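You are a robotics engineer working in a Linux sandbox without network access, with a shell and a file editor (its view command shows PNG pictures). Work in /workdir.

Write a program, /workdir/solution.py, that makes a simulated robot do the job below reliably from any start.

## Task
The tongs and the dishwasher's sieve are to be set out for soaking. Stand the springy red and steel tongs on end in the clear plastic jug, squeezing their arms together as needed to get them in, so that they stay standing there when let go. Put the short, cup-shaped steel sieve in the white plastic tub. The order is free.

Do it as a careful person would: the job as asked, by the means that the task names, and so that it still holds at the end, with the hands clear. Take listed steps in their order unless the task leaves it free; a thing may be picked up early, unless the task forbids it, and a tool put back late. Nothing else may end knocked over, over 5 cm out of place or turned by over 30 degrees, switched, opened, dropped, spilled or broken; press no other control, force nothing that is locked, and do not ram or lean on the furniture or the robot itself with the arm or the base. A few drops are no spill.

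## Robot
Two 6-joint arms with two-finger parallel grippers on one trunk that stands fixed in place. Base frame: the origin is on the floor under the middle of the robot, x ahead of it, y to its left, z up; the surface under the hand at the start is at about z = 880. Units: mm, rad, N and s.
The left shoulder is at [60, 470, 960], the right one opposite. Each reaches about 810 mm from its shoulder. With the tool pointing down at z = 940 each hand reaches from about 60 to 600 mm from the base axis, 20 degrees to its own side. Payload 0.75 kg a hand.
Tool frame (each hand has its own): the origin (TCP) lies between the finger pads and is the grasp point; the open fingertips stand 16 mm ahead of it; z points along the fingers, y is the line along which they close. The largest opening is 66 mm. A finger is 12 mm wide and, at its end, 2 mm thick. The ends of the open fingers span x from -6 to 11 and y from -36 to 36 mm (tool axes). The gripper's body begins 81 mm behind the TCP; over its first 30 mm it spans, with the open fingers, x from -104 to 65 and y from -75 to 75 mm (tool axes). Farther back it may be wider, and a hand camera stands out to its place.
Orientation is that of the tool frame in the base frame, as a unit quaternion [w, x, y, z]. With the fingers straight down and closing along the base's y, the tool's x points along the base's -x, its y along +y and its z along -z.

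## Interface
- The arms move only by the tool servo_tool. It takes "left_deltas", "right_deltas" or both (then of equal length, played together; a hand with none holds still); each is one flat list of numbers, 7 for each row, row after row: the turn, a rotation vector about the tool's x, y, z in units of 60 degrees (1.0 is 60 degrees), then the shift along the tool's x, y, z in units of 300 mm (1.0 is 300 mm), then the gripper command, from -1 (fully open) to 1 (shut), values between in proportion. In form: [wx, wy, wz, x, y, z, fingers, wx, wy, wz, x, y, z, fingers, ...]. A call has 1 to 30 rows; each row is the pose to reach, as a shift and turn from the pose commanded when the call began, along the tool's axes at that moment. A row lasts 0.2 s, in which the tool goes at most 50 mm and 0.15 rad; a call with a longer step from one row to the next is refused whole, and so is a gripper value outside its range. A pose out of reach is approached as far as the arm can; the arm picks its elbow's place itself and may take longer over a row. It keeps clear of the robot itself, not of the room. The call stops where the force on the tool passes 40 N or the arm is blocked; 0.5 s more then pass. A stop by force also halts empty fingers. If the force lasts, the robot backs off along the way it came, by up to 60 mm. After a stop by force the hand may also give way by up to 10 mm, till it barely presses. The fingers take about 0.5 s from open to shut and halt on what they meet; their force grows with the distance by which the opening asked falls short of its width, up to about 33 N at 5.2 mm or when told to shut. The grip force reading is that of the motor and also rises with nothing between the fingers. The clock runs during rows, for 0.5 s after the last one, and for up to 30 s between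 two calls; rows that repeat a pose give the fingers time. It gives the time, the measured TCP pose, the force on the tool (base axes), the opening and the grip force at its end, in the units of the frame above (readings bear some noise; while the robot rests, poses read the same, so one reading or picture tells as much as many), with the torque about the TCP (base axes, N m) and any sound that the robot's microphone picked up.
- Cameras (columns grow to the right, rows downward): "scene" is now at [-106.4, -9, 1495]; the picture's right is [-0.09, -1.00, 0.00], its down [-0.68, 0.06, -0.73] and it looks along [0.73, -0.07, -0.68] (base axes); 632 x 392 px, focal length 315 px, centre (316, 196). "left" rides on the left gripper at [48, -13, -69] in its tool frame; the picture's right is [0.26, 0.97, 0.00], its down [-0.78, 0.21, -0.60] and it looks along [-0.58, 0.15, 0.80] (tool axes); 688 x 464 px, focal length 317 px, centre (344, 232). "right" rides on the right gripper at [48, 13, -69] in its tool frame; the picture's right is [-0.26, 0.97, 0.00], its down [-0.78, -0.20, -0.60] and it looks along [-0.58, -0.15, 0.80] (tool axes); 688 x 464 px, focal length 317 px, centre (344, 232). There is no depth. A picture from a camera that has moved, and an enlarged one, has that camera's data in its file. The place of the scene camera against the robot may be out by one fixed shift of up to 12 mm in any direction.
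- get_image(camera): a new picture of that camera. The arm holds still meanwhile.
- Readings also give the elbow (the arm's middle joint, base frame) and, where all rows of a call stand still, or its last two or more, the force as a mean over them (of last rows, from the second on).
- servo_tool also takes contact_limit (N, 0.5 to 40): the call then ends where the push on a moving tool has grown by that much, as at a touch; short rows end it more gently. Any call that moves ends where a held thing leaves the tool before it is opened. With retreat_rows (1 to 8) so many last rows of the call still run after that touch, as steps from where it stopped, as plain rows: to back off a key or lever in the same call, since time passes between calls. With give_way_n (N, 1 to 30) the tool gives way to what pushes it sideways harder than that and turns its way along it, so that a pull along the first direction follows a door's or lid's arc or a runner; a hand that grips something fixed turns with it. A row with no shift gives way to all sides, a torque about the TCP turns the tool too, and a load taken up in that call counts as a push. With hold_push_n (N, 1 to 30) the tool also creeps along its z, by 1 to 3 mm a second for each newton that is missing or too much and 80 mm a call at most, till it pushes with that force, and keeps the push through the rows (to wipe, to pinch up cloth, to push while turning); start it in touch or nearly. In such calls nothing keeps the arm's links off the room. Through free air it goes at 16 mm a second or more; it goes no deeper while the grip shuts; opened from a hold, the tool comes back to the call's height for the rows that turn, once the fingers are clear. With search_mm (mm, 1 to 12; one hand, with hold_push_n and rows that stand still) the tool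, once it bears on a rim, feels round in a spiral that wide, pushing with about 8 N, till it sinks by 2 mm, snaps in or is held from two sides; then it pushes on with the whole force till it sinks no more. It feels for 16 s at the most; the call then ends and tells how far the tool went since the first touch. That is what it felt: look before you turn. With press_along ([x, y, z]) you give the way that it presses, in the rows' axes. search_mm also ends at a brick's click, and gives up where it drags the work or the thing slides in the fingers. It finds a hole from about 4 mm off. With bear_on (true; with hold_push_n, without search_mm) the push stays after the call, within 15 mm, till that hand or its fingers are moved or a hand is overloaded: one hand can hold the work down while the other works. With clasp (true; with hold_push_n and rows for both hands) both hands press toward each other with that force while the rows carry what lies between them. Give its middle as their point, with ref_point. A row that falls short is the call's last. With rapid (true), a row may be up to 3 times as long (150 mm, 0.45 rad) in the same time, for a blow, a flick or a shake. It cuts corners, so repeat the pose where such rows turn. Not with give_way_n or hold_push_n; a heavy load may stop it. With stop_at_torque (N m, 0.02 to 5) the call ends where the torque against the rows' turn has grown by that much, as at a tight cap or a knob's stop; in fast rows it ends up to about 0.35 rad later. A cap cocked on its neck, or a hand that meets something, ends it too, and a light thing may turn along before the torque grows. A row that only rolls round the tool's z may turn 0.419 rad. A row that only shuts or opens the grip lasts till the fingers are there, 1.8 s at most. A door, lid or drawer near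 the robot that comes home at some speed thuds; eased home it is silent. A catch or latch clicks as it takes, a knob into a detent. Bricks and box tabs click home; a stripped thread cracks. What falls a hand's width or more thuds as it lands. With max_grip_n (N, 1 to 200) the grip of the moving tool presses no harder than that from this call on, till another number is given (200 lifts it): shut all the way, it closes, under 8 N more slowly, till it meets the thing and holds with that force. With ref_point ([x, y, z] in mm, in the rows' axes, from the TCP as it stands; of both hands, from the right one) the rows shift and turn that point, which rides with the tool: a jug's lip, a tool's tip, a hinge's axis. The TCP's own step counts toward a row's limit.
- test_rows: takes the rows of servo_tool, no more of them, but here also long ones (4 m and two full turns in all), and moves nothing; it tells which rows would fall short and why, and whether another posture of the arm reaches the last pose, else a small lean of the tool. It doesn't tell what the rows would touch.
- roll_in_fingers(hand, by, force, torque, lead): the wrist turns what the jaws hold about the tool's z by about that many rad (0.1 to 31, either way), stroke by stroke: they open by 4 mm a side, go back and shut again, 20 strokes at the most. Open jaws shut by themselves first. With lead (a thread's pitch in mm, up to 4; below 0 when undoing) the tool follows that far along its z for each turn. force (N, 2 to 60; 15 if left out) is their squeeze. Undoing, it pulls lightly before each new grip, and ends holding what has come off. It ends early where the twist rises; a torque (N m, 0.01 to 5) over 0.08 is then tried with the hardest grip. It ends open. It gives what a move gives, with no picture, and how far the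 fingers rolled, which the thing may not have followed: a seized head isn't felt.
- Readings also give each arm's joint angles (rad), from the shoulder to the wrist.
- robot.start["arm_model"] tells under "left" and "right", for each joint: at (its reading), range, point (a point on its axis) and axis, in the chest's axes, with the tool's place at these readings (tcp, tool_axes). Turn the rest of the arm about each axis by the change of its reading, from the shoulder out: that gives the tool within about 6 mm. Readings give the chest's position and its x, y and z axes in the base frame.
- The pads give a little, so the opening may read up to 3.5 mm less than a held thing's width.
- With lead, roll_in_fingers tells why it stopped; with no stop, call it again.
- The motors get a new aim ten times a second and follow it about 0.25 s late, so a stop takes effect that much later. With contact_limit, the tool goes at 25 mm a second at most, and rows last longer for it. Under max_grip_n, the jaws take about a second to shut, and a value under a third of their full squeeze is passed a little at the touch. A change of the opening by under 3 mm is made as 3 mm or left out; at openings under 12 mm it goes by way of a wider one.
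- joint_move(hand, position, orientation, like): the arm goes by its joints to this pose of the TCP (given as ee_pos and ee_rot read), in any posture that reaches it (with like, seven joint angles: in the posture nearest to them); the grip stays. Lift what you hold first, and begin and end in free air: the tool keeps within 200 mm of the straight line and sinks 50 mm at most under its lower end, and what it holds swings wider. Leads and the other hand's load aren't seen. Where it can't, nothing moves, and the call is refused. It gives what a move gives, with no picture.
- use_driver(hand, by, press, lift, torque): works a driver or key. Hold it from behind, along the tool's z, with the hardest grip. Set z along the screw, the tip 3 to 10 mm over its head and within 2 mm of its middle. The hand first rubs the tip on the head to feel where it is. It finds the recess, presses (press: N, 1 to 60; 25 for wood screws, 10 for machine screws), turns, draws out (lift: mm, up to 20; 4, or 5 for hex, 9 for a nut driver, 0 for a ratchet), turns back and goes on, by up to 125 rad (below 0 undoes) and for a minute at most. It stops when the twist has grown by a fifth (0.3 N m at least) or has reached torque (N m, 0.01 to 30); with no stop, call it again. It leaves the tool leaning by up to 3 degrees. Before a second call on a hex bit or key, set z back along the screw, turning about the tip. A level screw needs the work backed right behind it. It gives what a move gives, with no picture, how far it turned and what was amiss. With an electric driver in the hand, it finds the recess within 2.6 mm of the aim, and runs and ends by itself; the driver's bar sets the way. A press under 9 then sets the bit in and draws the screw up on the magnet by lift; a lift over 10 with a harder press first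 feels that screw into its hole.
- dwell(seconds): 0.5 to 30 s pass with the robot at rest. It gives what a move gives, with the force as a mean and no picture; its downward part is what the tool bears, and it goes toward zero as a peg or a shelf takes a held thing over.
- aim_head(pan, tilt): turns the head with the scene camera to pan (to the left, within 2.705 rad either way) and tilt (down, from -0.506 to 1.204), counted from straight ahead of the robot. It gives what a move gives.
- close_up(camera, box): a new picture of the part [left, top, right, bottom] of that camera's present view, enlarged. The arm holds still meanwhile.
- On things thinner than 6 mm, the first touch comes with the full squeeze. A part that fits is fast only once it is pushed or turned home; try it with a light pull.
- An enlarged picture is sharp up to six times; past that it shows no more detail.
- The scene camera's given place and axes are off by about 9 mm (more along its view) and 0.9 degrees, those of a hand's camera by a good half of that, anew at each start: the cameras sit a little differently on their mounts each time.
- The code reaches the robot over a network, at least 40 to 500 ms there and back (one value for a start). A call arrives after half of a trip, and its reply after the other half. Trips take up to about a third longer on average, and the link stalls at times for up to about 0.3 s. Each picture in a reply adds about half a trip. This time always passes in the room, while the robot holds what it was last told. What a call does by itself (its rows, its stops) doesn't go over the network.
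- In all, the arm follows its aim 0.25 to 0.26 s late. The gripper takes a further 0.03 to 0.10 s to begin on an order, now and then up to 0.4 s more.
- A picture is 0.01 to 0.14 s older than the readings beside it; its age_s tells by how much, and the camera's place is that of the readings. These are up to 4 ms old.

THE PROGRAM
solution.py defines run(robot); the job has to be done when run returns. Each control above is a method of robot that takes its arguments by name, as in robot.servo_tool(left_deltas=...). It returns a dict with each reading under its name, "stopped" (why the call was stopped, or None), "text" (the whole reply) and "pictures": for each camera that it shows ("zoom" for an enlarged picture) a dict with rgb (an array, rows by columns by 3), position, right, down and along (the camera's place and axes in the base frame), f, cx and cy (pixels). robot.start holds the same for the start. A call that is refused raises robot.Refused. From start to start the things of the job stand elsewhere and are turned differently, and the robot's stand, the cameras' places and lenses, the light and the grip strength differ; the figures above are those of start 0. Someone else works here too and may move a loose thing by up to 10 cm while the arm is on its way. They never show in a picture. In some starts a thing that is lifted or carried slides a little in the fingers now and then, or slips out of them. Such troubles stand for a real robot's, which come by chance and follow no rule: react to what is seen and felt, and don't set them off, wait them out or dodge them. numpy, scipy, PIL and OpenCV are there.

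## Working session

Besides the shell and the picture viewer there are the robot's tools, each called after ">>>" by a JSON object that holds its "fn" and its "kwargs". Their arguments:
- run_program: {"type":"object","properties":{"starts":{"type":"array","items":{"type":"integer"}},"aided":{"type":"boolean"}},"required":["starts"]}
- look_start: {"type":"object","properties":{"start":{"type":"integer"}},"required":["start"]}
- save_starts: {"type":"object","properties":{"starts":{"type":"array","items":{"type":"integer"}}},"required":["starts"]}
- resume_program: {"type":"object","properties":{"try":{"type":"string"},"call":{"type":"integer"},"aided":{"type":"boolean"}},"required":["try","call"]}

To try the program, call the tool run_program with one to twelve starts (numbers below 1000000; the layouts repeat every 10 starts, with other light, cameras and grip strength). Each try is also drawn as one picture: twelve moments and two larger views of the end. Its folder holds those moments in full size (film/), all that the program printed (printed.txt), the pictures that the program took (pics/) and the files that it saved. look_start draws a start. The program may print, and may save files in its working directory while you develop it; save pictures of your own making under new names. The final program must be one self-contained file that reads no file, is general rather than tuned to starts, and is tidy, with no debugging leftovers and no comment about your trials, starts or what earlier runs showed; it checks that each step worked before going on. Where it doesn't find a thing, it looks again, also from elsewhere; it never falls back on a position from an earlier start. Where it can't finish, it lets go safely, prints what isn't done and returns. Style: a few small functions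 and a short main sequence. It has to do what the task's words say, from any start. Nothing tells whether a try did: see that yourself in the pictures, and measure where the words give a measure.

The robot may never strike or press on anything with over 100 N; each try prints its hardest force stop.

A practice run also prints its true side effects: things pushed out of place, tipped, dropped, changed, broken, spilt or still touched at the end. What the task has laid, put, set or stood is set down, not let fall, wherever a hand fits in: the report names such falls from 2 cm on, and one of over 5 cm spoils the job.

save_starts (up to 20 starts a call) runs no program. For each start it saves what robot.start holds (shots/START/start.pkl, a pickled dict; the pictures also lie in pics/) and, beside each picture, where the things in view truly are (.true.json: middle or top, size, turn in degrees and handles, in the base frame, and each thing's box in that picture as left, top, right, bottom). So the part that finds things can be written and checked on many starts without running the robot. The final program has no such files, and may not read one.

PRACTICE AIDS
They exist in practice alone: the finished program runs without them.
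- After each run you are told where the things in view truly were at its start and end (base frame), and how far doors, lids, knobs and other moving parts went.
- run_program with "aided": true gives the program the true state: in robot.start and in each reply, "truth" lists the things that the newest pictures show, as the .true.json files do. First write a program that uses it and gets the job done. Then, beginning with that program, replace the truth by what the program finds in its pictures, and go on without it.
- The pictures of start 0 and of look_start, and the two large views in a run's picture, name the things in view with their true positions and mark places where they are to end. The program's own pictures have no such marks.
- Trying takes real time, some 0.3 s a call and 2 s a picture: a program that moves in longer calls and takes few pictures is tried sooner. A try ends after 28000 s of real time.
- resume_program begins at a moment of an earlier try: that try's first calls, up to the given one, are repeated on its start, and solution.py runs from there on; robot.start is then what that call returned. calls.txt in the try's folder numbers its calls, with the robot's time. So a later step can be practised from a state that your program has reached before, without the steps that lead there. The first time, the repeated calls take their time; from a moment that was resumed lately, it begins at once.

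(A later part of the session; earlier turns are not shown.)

```bash
cd /workdir && ls dev && cat dev/build.sh && wc -l dev/main.py && sed -n 1,330p dev/main.py
```

```text
a.png
b.png
base.py
build.sh
cal1.pkl
cal1.py
dbg.py
drop.py
expo.py
f.sh
fing.py
fr.pkl
good_013.py
holds.pkl
holds.py
kin1.pkl
kin1.py
kin2.py
m0.png
m1.png
main.py
main_009.py
main_012.py
mk_h.py
mont.py
qs.py
qs2.py
shape.py
summ.py
t_f.py
t_f2.py
t_find.py
t_h.py
t_h2.py
t_h3.py
t_h4.py
t_h5.py
t_h6.py
t_lay.py
t_m.py
t_p.py
t_pl.py
t_s.py
t_st.py
t_st2.py
t_tg.py
t_tg2.py
t_tub.py
t_tub2.py
t_tub3.py
t_v.py
tubs.pkl
util.py
vis.py
cd /workdir; if [ "$1" = clean ]; then cp dev/main.py solution.py; else cat dev/main.py dev/dbg.py > solution.py; fi; python3 -c "import ast;ast.parse(open('solution.py').read())"
896 dev/main.py
"""Sets the sieve in the tub and stands the tongs in the jug, with the left arm.

Things are found by laying their outlines on the edges in the pictures. The same outlines, seen by the scene
camera and the hand camera, calibrate the cameras and the joints. Lengths are in mm, poses are 4 x 4 matrices.
"""
from collections import namedtuple
from contextlib import suppress
from itertools import chain

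import cv2
import numpy as np
from numpy.linalg import inv, norm
from scipy.optimize import least_squares
from scipy.spatial.transform import Rotation

BOARD = 868.0  # height of the drainboard
FLOOR = 4.0  # of the jug and the tub, above the drainboard
OPEN, BACK = 66.0, 80.0  # the fingers' widest opening, and how far the hand stands back from a grasp
SEEN, SURE = .5, .75  # shares of its outline that fit, where a thing counts as seen and as surely seen
X, Y, Z = np.eye(3)
rng = np.random.default_rng(0)


class Setback(Exception):
    """A step did not go as planned, so the things have to be looked at anew."""


# ---------------------------------------------------------------- geometry

def frame(shift=(0, 0, 0), turn=(0, 0, 0)):
    """Poses from shifts and rotation vectors (one or many)."""
    shift, turn = np.broadcast_arrays(np.asarray(shift, float), np.asarray(turn, float))
    pose = np.zeros(shift.shape[:-1] + (4, 4))
    pose[..., :3, :3] = Rotation.from_rotvec(turn.reshape(-1, 3).copy()).as_matrix().reshape(shift.shape + (3,))
    pose[..., :3, 3], pose[..., 3, 3] = shift, 1
    return pose


def nudge(x):
    return frame(x[..., :3], x[..., 3:])


def slide(axis, length):
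    return frame(np.multiply.outer(length, axis))


def spin(axis, angle):
    return frame(turn=np.multiply.outer(angle, axis))


def apply(pose, points):
    return points[..., :3] @ np.swapaxes(pose[..., :3, :3], -1, -2) + pose[..., None, :3, 3]


def turn_of(pose):
    return Rotation.from_matrix(pose[..., :3, :3]).as_rotvec()


def gap(a, b):
    """Distance and angle between poses."""
    return norm(a[..., :3, 3] - b[..., :3, 3], axis=-1), norm(turn_of(inv(a) @ b), axis=-1)


def optimise(score, size, rounds=12, count=1200):
    """Cross-entropy search for the best x, beginning with a standard normal spread."""
    mean, root = np.zeros(size), np.eye(size)
    for step in range(rounds):
        x = mean + rng.normal(size=(count * (1 if step else 4), size)) @ root.T
        best = x[np.argsort(-score(x))[:max(count // 30, 2 * size)]]
        mean = best.mean(0)
        root = np.linalg.cholesky(.85 * np.cov(best.T) + .15 * root @ root.T)
    return best[0]


# ---------------------------------------------------------------- shapes
# An outline lists points with their tangents, in the thing's own frame, as seen from the place `eye`.
# A point with no tangent stands for a spot of red.

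def line(a, b, n):
    a, b = np.array(a, float), np.array(b, float)
    return np.c_[a + np.outer((np.arange(n) + .5) / n, b - a), np.tile((b - a) / norm(b - a), (n, 1))]


def arc(r, z, middle, half, n, x=0, y=0):
    a = middle + half * (2 * np.arange(n) + 1 - n) / n
    return np.c_[x + r * np.cos(a), y + r * np.sin(a), np.full(n, z), -np.sin(a), np.cos(a), np.zeros(n)]


def flanks(eye, r0, z0, r1, z1, n):
    r = r0 + (r1 - r0) * (eye[2] - z0) / (z1 - z0)
    half = np.arccos(np.clip(r / np.hypot(*eye[:2]), -1, 1))
    ends = np.exp(1j * (np.arctan2(eye[1], eye[0]) + np.array([-half, half])))
    return [line([r0 * e.real, r0 * e.imag, z0], [r1 * e.real, r1 * e.imag, z1], n) for e in ends]


def wire(eye, r, corners):
    edges = []
    for a, b in zip(np.array(corners), np.array(corners[1:])):
        side = np.cross(b - a, eye - a)
        edges += [line(a + s * side / norm(side), b + s * side / norm(side), int(norm(b - a) / 5)) for s in (r, -r)]
    return edges


def cup_outline(eye):
    near = np.arctan2(eye[1], eye[0])
    return [arc(38, 60, 0, np.pi, 56), arc(35, 3.5, near, 1.1, 16), *flanks(eye, 38.5, 14, 38.5, 58, 8)]


def bail_outline(eye):
    return wire(eye, 2.1, [[x, 0, z] for x, z in ((-37.5, 60), (-33.5, 79), (-26, 85), (26, 85), (33.5, 79), (37.5, 60))])


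def jug_outline(eye):
    near = np.arctan2(eye[1], eye[0])
    return [arc(55, 140, 0, np.pi, 48), arc(48, 0, near, 1.4, 16), arc(46.3, 3, near + np.pi, 1.2, 16),
            *flanks(eye, 48, 0, 55, 140, 16)]


def handle_outline(eye):
    return wire(eye, 4.5, [[x, 0, z] for x, z in ((58, 120), (78, 119), (87, 109), (86, 54), (79, 45), (58, 40))])


def tub_outline(eye):
    a, b, r, z = 56, 49, 32, 64
    corners = [arc(r, z, np.arctan2(t, s), np.pi / 4, 7, s * a, t * b) for s in (1, -1) for t in (1, -1)]
    return (corners + [line([x, -b, z], [x, b, z], 12) for x in (a + r, -a - r)]
            + [line([-a, y, z], [a, y, z], 12) for y in (b + r, -b - r)])


def tongs_outline(eye, spread=.12):
    edges, red = [arc(7.4, 20, 0, np.pi, 12)], [1, 1, 1, 0, 0, 0]
    aside = spread * eye[0] + .2 * norm(eye - [87, 0, 9])  # from farther aside, a red pad shows its face
    for side in (1, -1):
        def at(x, z, out=0):
            return [x, side * (5 + spread * x + out), z]
        edges += [line(at(12, z), at(237, z), 18) for z in (1, 17.5)] + [line(at(237, 2), at(237, 16), 5)]
        if side * eye[1] > aside:
            edges += [line(at(x, 2, 2), at(x, 16, 2), 3) for x in (37, 137)]
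            edges += [line(at(40, z, 2), at(134, z, 2), 15) * red for z in (6, 9.5, 13)]
        elif abs(eye[1]) <= aside:
            z = 16 if eye[2] > 9 else 2
            edges += [line(at(40, z, 3), at(134, z, 3), 20) * red]
    return edges


def finger_outline(eye):
    return [line([a, s * 33, 16.7], [x, s * y, z], n) for s in (1, -1)
            for a, x, y, z, n in ((9.4, -1, 33, 16.7, 8), (-1, -13.2, 35.7, -23.3, 14), (9.4, 14.2, 42.2, -6, 14))]


# body: the main outline; extra: the part that tells how a round body is turned; yaws: the turns to search;
# middle: the point to look at; solids: upright boxes as (x, half length, half width, corner radius, wall, foot, top).
Shape = namedtuple("Shape", "body extra yaws middle solids")
SHAPES = {
    "sieve": Shape(cup_outline, bail_outline, [0], (0, 0, 45), [(0, 39, 39, 39, 78, 0, 60), (0, 36, 3, 3, 6, 60, 89)]),
    "tub": Shape(tub_outline, None, range(0, 180, 6), (0, 0, 40), [(0, 88, 81, 30, 16, 0, 65)]),
    "jug": Shape(jug_outline, handle_outline, [0], (0, 0, 70), [(-3, 59, 56, 55, 8, 0, 140), (70, 23, 6, 6, 12, 35, 126)]),
    "tongs": Shape(tongs_outline, None, range(0, 360, 3), (115, 0, 9),
                   [(50, 58, 16, 8, 32, 0, 20), (165, 73, 32, 8, 64, 0, 18)]),
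}


def whole(name):
    shape = SHAPES[name]
    return (lambda eye: shape.body(eye) + shape.extra(eye)) if name == "sieve" else shape.body


def middle(name, pose):
    return apply(pose, np.array([SHAPES[name].middle]))[..., 0, :]


# ---------------------------------------------------------------- finding things in pictures

class View:
    """A picture as a field of edge directions and of redness, with its camera."""

    def __init__(self, picture):
        self.given = np.eye(4)
        self.given[:3] = np.transpose([picture[key] for key in ("right", "down", "along", "position")])
        self.camera, self.joints, self.size = self.given, None, np.array(picture["rgb"].shape[1::-1])
        self.f, self.centre = picture["f"], np.array([picture["cx"], picture["cy"]])
        light = cv2.GaussianBlur(np.log(picture["rgb"].astype(np.float32) + 40), (0, 0), 1.0)
        gx, gy = cv2.Sobel(light, -1, 1, 0), cv2.Sobel(light, -1, 0, 1)
        energy = (gx * gx + gy * gy).sum(2)
        scale = cv2.dilate(energy, np.ones((5, 5))) + 6 * np.median(energy) + 1e-4
        red = light[..., 0] - light[..., 1]
        red = np.clip(2 * (red - np.median(red) - .1), 0, .4)
        self.field = np.dstack([(gy * gy - gx * gx).sum(2) / scale, -2 * (gx * gy).sum(2) / scale, red])
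        self.clear, self.blurred = np.ones_like(red), {}

    def shade(self, balls):
        """Leaves out the parts of the picture that these balls hide."""
        for x, y, z, r in carried(inv(self.camera), balls):
            if z > 3 * r:
                u, v = self.centre + self.f * np.array([x, y]) / z
                cv2.circle(self.clear, (int(u), int(v)), int(self.f * r / z) + 5, 0, -1)
        self.field *= self.clear[..., None]
        return self

    def outline(self, shape, pose):
        return np.vstack(shape((inv(pose) @ self.camera)[:3, 3]))

    def project(self, edges, poses):
        """Pixels (u, v) and directions (du, dv) of the edges, one row for each pose."""
        to_camera, edges = (inv(self.camera) @ poses).reshape(-1, 4, 4), edges.T
        x, y, z = (to_camera[:, i, :3] @ edges[:3] + to_camera[:, i, 3:] for i in range(3))
        dx, dy, dz = (to_camera[:, i, :3] @ edges[3:] for i in range(3))
        x, y = x / np.maximum(z, 1), y / np.maximum(z, 1)
        du, dv = dx - x * dz, dy - y * dz
        length = np.sqrt(du * du + dv * dv) + 1e-9
        return self.centre[0] + self.f * x, self.centre[1] + self.f * y, du / length, dv / length

    def response(self, u, v, du, dv, blur=1.0):
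        """Near 1 where the picture has an edge of that direction, about 0 in clutter and on plain ground."""
        blur = 2 ** (round(2 * np.log2(np.clip(blur, .7, 16))) / 2)
        if blur not in self.blurred:
            self.blurred[blur] = cv2.GaussianBlur(self.field, (0, 0), blur) * np.float32(np.hypot(1, blur / 1.3))
        seen = cv2.remap(self.blurred[blur], np.float32(u - .5), np.float32(v - .5), cv2.INTER_LINEAR)
        return seen[..., 0] * (du * du - dv * dv) + seen[..., 1] * 2 * du * dv + seen[..., 2] * (1 - du * du - dv * dv)

    def cover(self, edges, poses, blur=1.0):
        """How much of an outline lies on edges of the picture, however faint: 1 is all of it."""
        return np.minimum(4 * self.response(*self.project(edges, poses), blur), 1).mean(1)

    def shown(self, shape, pose):
        """The share of the outline that is in plain view."""
        pixels = np.float32(self.project(self.outline(shape, pose), pose)[:2])
        return cv2.remap(self.clear, *pixels, cv2.INTER_NEAREST).mean()

    def match(self, shape, pose, blur=1.0):
        """The cover of the part of the outline that is in plain view."""
        return self.cover(self.outline(shape, pose), pose, blur)[0] / max(self.shown(shape, pose), .4)

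    def trace(self, shape, pose):
        """The outline's points that have an edge close by, with that edge's pixels and normals."""
        edges = self.outline(shape, pose)
        u, v, du, dv = (row[0] for row in self.project(edges, pose))
        steps = np.arange(-3, 3.1, .25)
        strength = self.response(u + np.outer(steps, dv), v - np.outer(steps, du), du, dv, .7)
        step, found = steps[strength.argmax(0)], strength.max(0) > .3
        return edges[found], np.array([u + step * dv, v - step * du, dv, -du])[:, found]


def fit(shape, views, pose, spread, depth=0, pivot=None, count=1000):
    """The pose near this one at which the outline fits the views best, and how well it fits.

    spread tells how far the thing may be shifted and turned, along and about the axes of pivot (or its own),
    and depth how far it may be shifted along the first view's line of sight.
    """
    pivot = pose if pivot is None else pivot
    ray = pivot[:3, 3] - views[0].camera[:3, 3]

    def placed(x):
        return slide(ray / norm(ray), depth * x[..., 6]) @ pivot @ nudge(x[..., :6] * spread) @ (inv(pivot) @ pose)

    def score(x):
        total, poses = -.004 * (x * x).sum(1), placed(x)
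        for view in views:
            u, v, du, dv = view.project(view.outline(shape, placed(x.mean(0))), poses)
            scatter = np.median(np.hypot(u[:60].std(0), v[:60].std(0)))
            total += view.response(u, v, du, dv, .22 * scatter).mean(1) / len(views)
        return total

    best = placed(optimise(score, 7, 14, count))
    return best, np.mean([view.match(shape, best) for view in views])


def lying(name):
    """Rows of like poses of a thing that lies flat, all over the drainboard."""
    ys, xs = np.meshgrid(np.arange(-110, 370, 4.), np.arange(310, 790, 4.), indexing="ij")
    spots = frame(np.stack([xs, ys, np.full_like(xs, BOARD)], -1)).reshape(4, -1, 4, 4)
    for yaw in np.radians(SHAPES[name].yaws):
        yield from spots @ (spin(Z, yaw) @ slide(-X, SHAPES[name].middle[0]))


def tips_down(lean, twist):
    """The tongs on their tips at the origin, leaning toward -x."""
    return pointing(0, lean, twist) @ spin((X + Z) / np.sqrt(2), np.pi) @ frame([-237, 0, -9])


def standing(jug):
    """Rows of like poses of the tongs as they may lean in the jug."""
    grid = np.meshgrid(np.arange(0, .3, .075), np.arange(.15, .47, .04), [-6, 0, 6], [-8, 0, 8])
    turn, lean, x, y = (values.ravel() for values in grid)
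    for twist in np.arange(0, 6.3, .35):
        row = spin(Z, turn) @ frame(np.c_[140 * np.tan(lean) - 42 + x, y, FLOOR + 9 * lean]) @ tips_down(lean, twist)
        yield from frame(jug[:3, 3]) @ spin(Z, np.arange(0, 6.3, .3)[:, None]) @ row


def search(name, view, rows, depth, keep=8):
    """Those of the poses at which the picture may show this thing, fitted, the likeliest first."""
    shape, poses, scores, found = SHAPES[name], [], [], []
    for row in rows:
        score = view.cover(view.outline(shape.body, row[len(row) // 2])[::2], row, 2)
        best = np.argsort(-score)[:200]
        poses.append(row[best])
        scores.append(score[best])
    poses, scores = np.vstack(poses), np.concatenate(scores)
    for _ in range(keep):
        guess = poses[scores.argmax()]
        scores[norm(middle(name, poses) - middle(name, guess), axis=1) < 20] = -1
        tip = .005 if is_flat(guess) else .04
        found.append(fit(shape.body, [view], guess, [4, 4, 1, 2 * tip, tip, 0 if shape.extra else .03], depth, count=400))
    return sorted(found, key=lambda f: -f[1])


def refine(name, views, pose, spread, depth=0):
    """Fits a thing closely; a round one is also turned until its bail or handle fits."""
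    shape = SHAPES[name]
    if shape.extra is None:
        return fit(shape.body, views, pose, spread, depth)
    pose, _ = fit(shape.body, views, pose, np.multiply(spread, [1, 1, 1, 1, 1, 0]), depth)
    turned = pose @ spin(Z, np.radians(np.arange(0, 360, 2)))
    pose = max(turned, key=lambda p: sum(view.match(shape.extra, p, 1.4) for view in views))
    return pose, np.mean([view.match(whole(name), pose) for view in views])


# ---------------------------------------------------------------- the arm's geometry

SHOULDER = np.array([60.0, 470.0, 960.0])
UPPER, FORE, HAND, CRANK = np.hypot(300, 60), 300.0, 199.7, np.arctan2(60, 300)
MOUNT = frame([47.8, -12.7, -68.2], Rotation.from_matrix(
    [[.256, -.776, -.577], [.967, .205, .153], [0, -.597, .802]]).as_rotvec())  # the hand camera on the tool
LOW = np.array([-2.9, -1.7, CRANK + .3, -2.85, .26, -2.85])  # joint ranges, short of a straight elbow or wrist
HIGH = np.array([2.9, 1.15, 2.7, 2.85, 2.05, 2.85])


def forward(q):
    """The tool's pose at these joint angles."""
    q = np.moveaxis(q, -1, 0)
```

```bash
cd /workdir && cat dev/dbg.py && cat dev/t_h6.py
```

```text
# ======== DEBUG ========
import sys as _sys, pickle as _pk, traceback as _tb
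np.set_printoptions(precision=1, suppress=True, linewidth=200)
_FULL={'tongs':'serving tongs','jug':'dosing jug','sieve':'tank sieve','tub':'food tub'}
_S=dict(n=0,T={},log=open('log.txt','w'),t=0,views=[])
def _p(*a): print(f"[{_S['t']:.0f}]",*a,file=_S['log'],flush=True)
def _note(r):
    _S['t']=r.get('time',_S['t'])
    for t in r.get('truth',None) or []:
        if t['name'] in _FULL.values():
            o=_S['T'].get(t['name'])
            if o is None or np.abs(np.subtract(o['centre'],t['centre'])).max()>1.5:
                _p('   truth',t['name'],t['centre'],t.get('yaw'),t.get('tilt'),t.get('foot_top_z')); _S['T'][t['name']]=t
class _R:
    def __init__(s,r): s.r=r; s.start=r.start; s.Refused=r.Refused; s.calls=0
    def __getattr__(s,k):
        f=getattr(s.r,k)
        def g(**kw):
            r=f(**kw); s.calls+=1; _note(r)
            if r.get('stopped'): _p('STOP call',s.calls,r['stopped'],r.get('left_force'),r.get('left_joint angles'))
            elif k=='servo_tool':
                snd=[l for l in r['text'].split('\n') if 'sound' in l or 'hear' in l]
                if snd: _p('SOUND',s.calls,snd)
            return r
        return g
_vi=View.__init__
def _v(self,pic): _vi(self,pic); self.rgb=pic['rgb']; self.pic=pic
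View.__init__=_v
def _draw(view,shape,pose,tag):
    im=(view.rgb[...,::-1]*(.6+.4*view.clear[...,None])).astype(np.uint8).copy(); u,v=view.project(view.outline(shape,pose),pose)[:2]
    for a,b in zip(u[0],v[0]):
        if abs(a)<5000 and abs(b)<5000: cv2.circle(im,(int(a),int(b)),1,(0,255,0),-1)
    cv2.putText(im,tag,(5,20),0,.6,(0,0,255),2); _S['n']+=1
    cv2.imwrite(f"o{_S['n']:02d}_{tag.split()[0]}.jpg",im)
    _S['views'].append(dict(n=_S['n'],tag=tag,pic=view.pic,camera=view.camera,pose=pose,clear=view.clear.astype(bool),T=dict(_S['T'])))
_fit=fit
def fit(shape,views,pose,*a,**k):
    p,q=_fit(shape,views,pose,*a,**k); who=_sys._getframe(1).f_code.co_name
    if who=='<genexpr>': who=_sys._getframe(2).f_code.co_name+'2'
    if who=='check_hold' and a[0][3]!=.01: who+='2'
    if not any(w in who for w in ('refine','search','sight_layout','listcomp','genexpr','lambda')):
        d=inv(pose)@p; _p(f"fit#{_S['n']+1}",who,f'q={q:.2f}',[round(float(v.match(shape,p)),2) for v in views] if len(views)>1 else '','moved',p[:3,3]-pose[:3,3],'turn',np.degrees(turn_of(d)),'at',p[:3,3])
        if who=='check_place': _p('PLACE',[(round(float(v.shown(shape,p)),2),round(float(v.cover(v.outline(shape,p),p,1.4)[0]),2)) for v in views])
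        for v in views: _draw(v,shape,p,f'{who} {q:.2f}')
    return p,q
_ref=refine
def refine(name,views,pose,*a,**k):
    p,q=_ref(name,views,pose,*a,**k); _p(f"fit#{_S['n']+1}",'confirm_'+name,f'q={q:.2f}','moved',p[:3,3]-pose[:3,3],'at',p[:3,3])
    _draw(views[0],whole(name),p,f'confirm_{name} {q:.2f}'); return p,q
def _wrap(name):
    f=getattr(Arm,name)
    def g(s,*a,**k):
        c=s.robot.calls
        try: return f(s,*a,**k)
        finally:
            r=s.reading; m=''
            if name!='grip':
                goal=a[-1] if name=='straight' else a[0]; m=f"miss {s.pose()[:3,3]-goal[:3,3]} {np.degrees(gap(s.pose(),goal)[1]):.1f}deg"
            _p(name,f'calls {c+1}-{s.robot.calls}',m,'at',s.pose()[:3,3],'w',r['left_width'],'gf',r['left_grip_force'],'F',r['left_force'])
    setattr(Arm,name,g)
for _n in ('travel','straight','grip'): _wrap(_n)
_snd=Arm.send; _S['moves']=[]
def _s(s,aims,*a,**k):
    a0=s.aim.copy(); q0=inverse(read_pose(s.reading)); _snd(s,aims,*a,**k)
    _S['moves'].append(dict(aims=np.vstack([a0,aims]),q0=q0,q=inverse(read_pose(s.reading)),opening=s.opening,w=s.reading['left_width'],who=[_sys._getframe(i).f_code.co_name for i in range(1,5)]))
Arm.send=_s
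_adj=Eyes.adjust
def _a(s,si,th): _adj(s,si,th); _p('adjust',np.degrees(s.errors[:6]),s.errors[6:9],s.errors[12:15],{k:len(v[0]) for k,v in si[-1][1].items()})
Eyes.adjust=_a
_ch=check_hold
def check_hold(arm,job):
    hold=arm.hold; _ch(arm,job); h=arm.hold; d=hold@inv(h); p=arm.pose()@inv(h)
    _p('HOLD',job.name,'tool in thing',h[:3,3],'change',np.degrees(turn_of(d)),'thing mid',middle(job.name,p),'tilt %.0f'%np.degrees(np.arccos(p[2,2]))); return h
_run=run
def run(robot):
    _note(robot.start)
    try: _run(_R(robot))
    except Exception as e: _p(_tb.format_exc()); print('EXC',repr(e))
    _pk.dump(_S['views'],open('views.pkl','wb')); _pk.dump(_S['moves'],open('moves.pkl','wb'))
from t_h5 import *
def run(j,w,px,base,gain,use,show=False):
    R={}
    for o in O:
        if o['j']!=j: continue
        e=np.array([sum(k*(np.minimum(x[0]/px,1)*x[1]*(np.minimum(4*x[2],1)-base)).mean() for k,x in zip((1,w),f)) for f in o['f']])/(1+w)
        k=use[np.argmax(e[use])]; k=k if e[k]>max(e[1],0)+gain else 1
        err=abs(tilt(o['C'][k])-o['t'])
        if abs(tilt(o['ref'])-o['t'])<4: err=np.degrees(gap(o['C'][k],o['ref'])[1])
        R.setdefault(o['a']!=0,[]).append((err,e[k],k!=1))
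        if show and (err>(7 if j else 12) or e[k]<.08): print(o['s'],o['n'],'a %.0f err %.0f k%d e %.2f same %.2f'%(np.degrees(o['a']),err,k,e[k],e[1]))
    s=''
    for k,v in sorted(R.items()):
        v=np.array(v); bad=v[:,0]>(7 if j else 12); s+=f" | {'p' if k else ' '} bad {bad.sum()} (e<={v[bad,1].max() if bad.any() else 0:.2f}) good e>={np.percentile(v[~bad,1],0):.2f} slid {v[:,2].sum():.0f}"
    print(j,w,px,base,gain,len(use),s)
if __name__=='__main__':
  for w in (.15,.25,.35):
    for px,base in ((1,.25),(4,.25),(4,.15)):
        run(1,w,px,base,.05,ALL)
  for g in (.03,.07): run(1,.25,4,.25,g,ALL)
  for w in (.25,.5,1):
    for g in (.05,.07): run(0,w,4,.25,g,ALL)
```

```bash
cd /workdir && sed -n 330,620p dev/main.py
```

```text
    q = np.moveaxis(q, -1, 0)
    return (frame(SHOULDER) @ spin(-Z, q[0]) @ spin(Y, q[1] + CRANK) @ slide(Z, UPPER) @ spin(Y, q[2] - CRANK)
            @ slide(Z, FORE) @ spin(-Z, q[3]) @ spin(Y, q[4]) @ spin(-Z, q[5]) @ slide(Z, HAND))


def inverse(tool):
    """The joint angles for this pose; out of reach the elbow comes out straight."""
    x, y, z = np.moveaxis(tool[..., :3, 3] - HAND * tool[..., :3, 2] - SHOULDER, -1, 0)
    bend = np.arccos(np.clip((x * x + y * y + z * z - UPPER ** 2 - FORE ** 2) / (2 * UPPER * FORE), -1, 1))
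    pan = -np.arctan2(y, x)
    lift = np.arctan2(np.hypot(x, y), z) - np.arctan2(FORE * np.sin(bend), UPPER + FORE * np.cos(bend))
    w = spin(Y, -lift - bend) @ spin(Z, pan) @ tool
    return np.stack([pan, lift - CRANK, bend + CRANK, -np.arctan2(w[..., 1, 2], w[..., 0, 2]),
                     np.arccos(np.clip(w[..., 2, 2], -1, 1)), -np.arctan2(w[..., 2, 1], -w[..., 2, 0])], -1)


def pointing(azimuth, tilt, roll=0.0):
    """The tool tilted from straight down toward this azimuth, and rolled about its own axis."""
    return spin(Z, azimuth) @ spin(Y, np.pi - tilt) @ spin(Z, roll)


def bearing(pose):
    return np.arctan2(pose[1, 3] - SHOULDER[1], pose[0, 3] - SHOULDER[0])


def hand_balls(width):
    """The gripper as balls (x, y, z, radius); those of its body include a margin."""
    fingers = [(3.5 + i * (3 + .14 * s), j * (width / 2 + 2 + .22 * s), 16.7 - s, 2 + .16 * s)
               for s in (2, 12, 25, 42, 62) for i in (1, -1) for j in (1, -1)]
    fingers += [(8, j * (width / 2 + .009 * s * s), 16.7 - s, .19 * s) for s in (35, 46, 54, 61) for j in (1, -1)]
    rail = [(x, y, -98, 33) for x in (-12, 12) for y in (-56, 0, 56)]
    return np.array(fingers + rail + [(53, -14, -75, 26), (-82, 0, -122, 48), (0, 0, -135, 52), (0, 0, -195, 57)])


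def carried(pose, balls):
    return np.c_[apply(pose, balls), balls[:, 3]]


def clearance(tools, balls, things):
    """For each tool pose, the least distance of the balls from the things and the drainboard."""
    points = apply(tools, balls)
    room = points[..., 2] - BOARD + 3
    for name, pose in things.items():
        x, y, z = np.moveaxis(apply(inv(pose), points), -1, 0)
        for centre, a, b, r, wall, foot, top in SHAPES[name].solids:
            u, v = abs(x - centre) - a + r, abs(y) - b + r
            aside = np.hypot(np.maximum(u, 0), np.maximum(v, 0)) + np.minimum(np.maximum(u, v), 0) - r
            aside, above = abs(aside + wall / 2) - wall / 2, np.maximum(z - top, foot - z)
            outside = np.hypot(np.maximum(aside, 0), np.maximum(above, 0))
            room = np.minimum(room, outside + np.minimum(np.maximum(aside, above), 0))
    return (room - balls[:, 3]).min(-1)


def crowding(room, wanted):
    """A cost that grows as the room falls short of what is wanted."""
    return (np.maximum(wanted - room, 0) / 6) ** 2 + np.maximum(-3 - room, 0) ** 2 / 2


def strain(q):
    """A cost that grows near the ends of the joints' ranges, and is huge beyond them."""
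    slack = np.minimum(q - LOW, HIGH - q).min(-1)
    stretch = np.maximum(CRANK + .75 - q[..., 2], 0)  # a stretched arm takes its own friction for a push
    return 15 * np.maximum(.2 - slack, 0) ** 2 + 25 * stretch ** 2 + (slack < 0) * (100 - 100 * slack)


# ---------------------------------------------------------------- cameras and calibration

class Eyes:
    """Takes pictures, and keeps the errors of the joints, the hand camera and the scene camera."""
    DOUBT = np.array([.02, .025, .03, .045, .05, .08, 4, 4, 6, .008, .008, .008, 9, 9, 11, .011, .011, .011])

    def __init__(self, robot):
        self.robot, self.errors = robot, np.zeros(18)
        self.mount = inv(read_pose(robot.start)) @ View(robot.start["pictures"]["left"]).given
        robot.aim_head(pan=.17, tilt=.76)
        self.wide = View(robot.get_image(camera="scene")["pictures"]["scene"])

    def correct(self, view, errors=None):
        errors = self.errors if errors is None else errors
        if view.joints is None:
            view.camera = view.given @ nudge(errors[12:])
        else:
            view.camera = forward(view.joints + errors[:6]) @ nudge(errors[6:12]) @ MOUNT
        return view

    def scene(self, point, reach):
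        """An enlarged picture that shows so many mm to either side of the point."""
        x, y, z = apply(inv(self.correct(self.wide).camera), np.array([point], float))[0]
        size = self.wide.size
        half = size * np.clip(reach * self.wide.f / z / size[0], 1 / 12, 1 / 2)
        centre = np.clip(self.wide.centre + self.wide.f * np.array([x, y]) / z, half, size - half)
        box = np.r_[centre - half, centre + half].tolist()
        return self.correct(View(self.robot.close_up(camera="scene", box=box)["pictures"]["zoom"]))

    def hand(self):
        view = View(self.robot.get_image(camera="left")["pictures"]["left"])
        view.joints = inverse(view.given @ inv(self.mount))
        return self.correct(view)

    def adjust(self, sightings, things):
        """Finds the errors, and the places of the things, that best explain the traced edges."""
        def poses(x):
            flat = x[18:].reshape(-1, 3) * [20, 20, .1]
            return {name: level(pose) @ frame([dx, dy, 0], yaw * Z) for (name, pose), (dx, dy, yaw) in zip(things.items(), flat)}

        def misfit(x):
            errors, places, misses = x[:18] * self.DOUBT, poses(x), [x]
            for view, traces in sightings:
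                self.correct(view, errors)
                for name, (edges, (u, v, nu, nv)) in traces.items():
                    pose = forward(view.joints + errors[:6]) if name == "fingers" else places[name]
                    pu, pv = view.project(edges, pose)[:2]
                    misses.append(((pu[0] - u) * nu + (pv[0] - v) * nv) / 2)
            return np.concatenate(misses)

        x = least_squares(misfit, np.r_[self.errors / self.DOUBT, np.zeros(3 * len(things))], loss="soft_l1", max_nfev=15).x
        self.errors = x[:18] * self.DOUBT
        things.update(poses(x))


def is_flat(pose):
    return pose[2, 2] > .995 and pose[2, 3] < BOARD + 30


def level(pose):
    """This pose, set flat on the drainboard."""
    return frame([*pose[:2, 3], BOARD], np.arctan2(pose[1, 0], pose[0, 0]) * Z)


def read_pose(reply):
    return frame(reply["left_ee_pos"], Rotation.from_quat(np.roll(reply["left_ee_rot"], -1)).as_rotvec())


def layout_outline(things):
    """The outlines of all things together, in the base frame."""
    def outline(eye):
        parts = [(np.vstack(whole(name)(apply(inv(pose), eye[None])[0])), pose) for name, pose in things.items()]
        return [np.c_[apply(pose, edges), edges[:, 3:] @ pose[:3, :3].T][::2] for edges, pose in parts]
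    return outline


def sight_layout(eyes, view, things, doubt):
    """Lines the things up with a hand camera's picture and traces their edges and the fingers'."""
    tool = forward(view.joints + eyes.errors[:6])
    tries = [fit(layout_outline(things), [view], np.eye(4), [8, 8, 8, doubt, doubt, doubt], pivot=tool) for _ in range(3)]
    shift = max(tries, key=lambda f: f[1])[0]
    traces = {name: view.trace(whole(name), shift @ pose) for name, pose in things.items()
              if view.match(whole(name), shift @ pose, 2) > .45}
    traces["fingers"] = view.trace(finger_outline, fit(finger_outline, [view], tool, [4, 4, 6, .005, .005, .005])[0])
    return view, traces


# ---------------------------------------------------------------- moving

class Arm:
    """Moves the left arm to true poses, making up for its joints' offsets, sag and friction."""
    LEAD = np.array([2, 19, -8, -4, -3, 2]) * 1e-3  # of a joint's aim over its angle: this much,
    SAG = np.array([0, -60, 14, 0, 0, 0]) * 1e-6  # plus this for each mm of reach,
    FRICTION = np.array([2, 17, 7, 3, 4, 3]) * 1e-3  # plus this the way that it turns

    def __init__(self, robot, eyes):
        self.robot, self.eyes, self.reading, self.opening = robot, eyes, robot.start, OPEN
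        self.aim = inverse(read_pose(robot.start))
        self.hold = np.eye(4)  # the tool's pose in the frame of the thing that it grips
        self.load = np.zeros((0, 4))  # that thing as balls in the tool's frame

    def joints(self):
        return inverse(read_pose(self.reading)) + self.eyes.errors[:6]

    def pose(self):
        return forward(self.joints())

    def held(self):
        return self.pose() @ inv(self.hold)

    def look(self, point, reach, load=True):
        """The scene camera's picture round this point, but for what the arm hides, and its load."""
        balls, tool = np.vstack([hand_balls(self.reading["left_width"]), self.load[:None if load else 0]]), self.pose()
        forearm = np.linspace(tool[:3, 3] - HAND * tool[:3, 2], self.reading["left_elbow"], 8)
        return self.eyes.scene(point, reach).shade(np.r_[carried(tool, balls), np.c_[forearm, np.full(8, 40)]])

    def look_at_fingers(self, point):
        """Both cameras' pictures of a thing in or before the fingers."""
        hand = carried(self.pose(), hand_balls(self.reading["left_width"]))
        return [self.look(point, 230, load=False), self.eyes.hand().shade(hand)]

    def send(self, aims, openings=None):
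        steps = inv(forward(self.aim)) @ forward(aims)
        openings = np.full(len(aims), self.opening) if openings is None else openings
        rows = np.c_[turn_of(steps) / (np.pi / 3), steps[:, :3, 3] / 300, 1 - 2 * openings / OPEN]
        self.reading, self.aim = self.robot.servo_tool(left_deltas=rows.ravel().tolist()), aims[-1]
        if self.reading["stopped"]:
            self.aim = inverse(read_pose(self.reading))
            raise Setback(f"the arm stopped: {self.reading['stopped']}")

    def grip(self, opening):
        """Opens or shuts the fingers slowly, but for the narrowest stretch, where they take no small steps."""
        start, aim, self.opening, self.load = self.reading["left_width"], self.aim, opening, self.load[:0]
        steps = np.linspace(start, opening, int(abs(opening - start) / 4) + 2)[1:]
        openings = np.r_[steps[(steps > 14) & (steps < OPEN)], opening]
        with suppress(Setback):  # the robot may take a springy thing that gives way for a lost one
            self.send(np.array([aim] * len(openings)), openings)
        self.send(np.array([aim] * 3))

    def holding(self):
        return self.opening == 0 and self.reading["left_width"] > .8

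    def follow(self, path, pace):
        """Goes along a fine path of joint angles, easing in and out, at up to pace mm a row."""
        reach = norm(forward(path)[:, :2, 3] - SHOULDER[:2], axis=1)
        aims = path - self.eyes.errors[:6] + self.LEAD + np.outer(reach, self.SAG)
        drag = self.aim - aims[0]
        least, most = np.minimum(-self.FRICTION, drag), np.maximum(self.FRICTION, drag)
        for aim, step in zip(aims, np.diff(path, axis=0, prepend=path[:1])):
            drag = np.clip(drag + 3 * step, least, most)
            aim += drag
        poses = forward(aims)
        length, angle = gap(poses[:-1], poses[1:])
        rows = np.r_[0, np.cumsum(np.maximum(length, 400 * angle) / pace + 1e-6)]
        ends = np.linspace(0, rows[-1], int(rows[-1] / 19) + 2)
        for a, b in zip(ends, ends[1:]):
            s = np.linspace(0, 1, int(1.5 * (b - a)) + 3)[1:]
            self.send(np.transpose([np.interp(a + (b - a) * s * s * (3 - 2 * s), rows, q) for q in aims.T]))

    def settle(self, goal, within):
        for _ in range(3):
            if gap(self.pose(), goal)[0] > within:
                self.follow(np.linspace(self.joints(), inverse(goal), 20), 10)
        if gap(self.pose(), goal)[0] > within + 4:
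            raise Setback("the hand does not get to its place")

    def straight(self, *goals, pace=12, within=np.inf):
        """Moves the tool in straight lines through these poses."""
        poses, s = [self.pose()], np.linspace(0, 1, 41)[1:, None]
        for goal in goals:
            step = inv(poses[-1]) @ goal
            poses += list(poses[-1] @ frame(s * step[:3, 3], s * turn_of(step)))
        self.follow(np.clip(inverse(np.array(poses)), LOW - .1, HIGH + .1), pace)
        self.settle(goals[-1], within)

    def travel(self, goal, things, within=np.inf):
        """Goes to this pose by the joints, on a path that is bent clear of the things."""
        start, end, balls = self.joints(), inverse(goal), np.vstack([hand_balls(self.opening), self.load])

        def path(x, s):
            bends = np.sin(np.outer(s, [np.pi, 2 * np.pi])) * [.2, .08]
            return start + np.outer(s, end - start) + bends @ x.reshape(x.shape[:-1] + (2, 6))

        def score(x):
            s = np.linspace(0, 1, 18)[1:-1]
            q = path(x, s)
            wanted = np.minimum(30, np.minimum(first + 120 * s, last + 120 * (1 - s)))
            return -(crowding(clearance(forward(q), balls, things), wanted) + strain(q)).sum(1) - .1 * (x * x).sum(1)

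        first, last = clearance(forward(np.array([start, end])), balls, things)
        bend = max(np.zeros(12), optimise(score, 12, 7, 200), key=lambda x: score(x[None])[0])
        self.follow(path(bend, np.linspace(0, 1, 150)), 28 if len(self.load) else 40)
        self.settle(goal, within)


# ---------------------------------------------------------------- planning
# A grasp is the tool's pose in the thing's frame; an entry lists the thing's poses from above its vessel down to
# its floor. Both take free choices x between -1 and 1, and give a cost for straying from the best ones.

def bail_grasp(x):
    across, along, side = 1.25 * x[:, 0], 1.2 * x[:, 1], np.pi * (x[:, 2] > 0)
    grasp = frame([0, 0, 85.5]) @ spin(X, across) @ pointing(0, along, side) @ frame([-3.5, 0, 3])
    return grasp, .3 * across ** 2 + .2 * along ** 2


def tub_entry(x, tub):
    near, lean, askew = 6 + 6 * x[:, 1:2], np.outer(.15 + .15 * x[:, 2], [1, .6, .2, 0]), .55 * x[:, 3:] ** 3
    heights = [86, 50, 20, FLOOR - 2] + 35 * (lean + abs(askew))
    spots = frame(tub[:3, 3]) @ spin(Z, bearing(tub)) @ slide(-X, near) @ slide(Z, heights)
    cost = (near / 16) ** 2 + 6 * lean ** 2 + 30 * askew ** 2
    return spots @ spin(-Y, lean) @ spin(Z, 4 * x[:, :1]) @ slide(-X, 20 * askew) @ spin(Y, askew), cost[:, 0]


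def arms_grasp(x):
    along, tilt, side = 60 + 10 * x[:, 0], .3 + .35 * x[:, 1], np.pi * (x[:, 2] > 0)
    grasp = slide(X, along) @ slide(Z, 2 + 5.2 * abs(np.sin(tilt))) @ pointing(0, tilt, side) @ frame([-3.5, 0, -16.7])
    return grasp, .3 * x[:, 0] ** 2 + 3 * (tilt - .35) ** 2


def jug_entry(x, jug):
    s, first, last = np.array([0, .45, .85, 1]), .35 + .33 * x[:, 1], .27 + .15 * x[:, 2]
    beyond = np.maximum(140 * np.tan(last) - 36, 4)
    spots = slide(X, np.outer(beyond, s)) @ slide(Z, 168 * (1 - s) + FLOOR * s)
    spots = frame(jug[:3, 3]) @ spin(Z, bearing(jug) + 1.5 * x[:, :1]) @ spots
    cost = (first - .2) ** 2 + 3 * (last - .25) ** 2 + x[:, 3] ** 2
    return spots @ tips_down(np.outer(first, 1 - s) + np.outer(last, s), .5 * x[:, 3:]), cost
```

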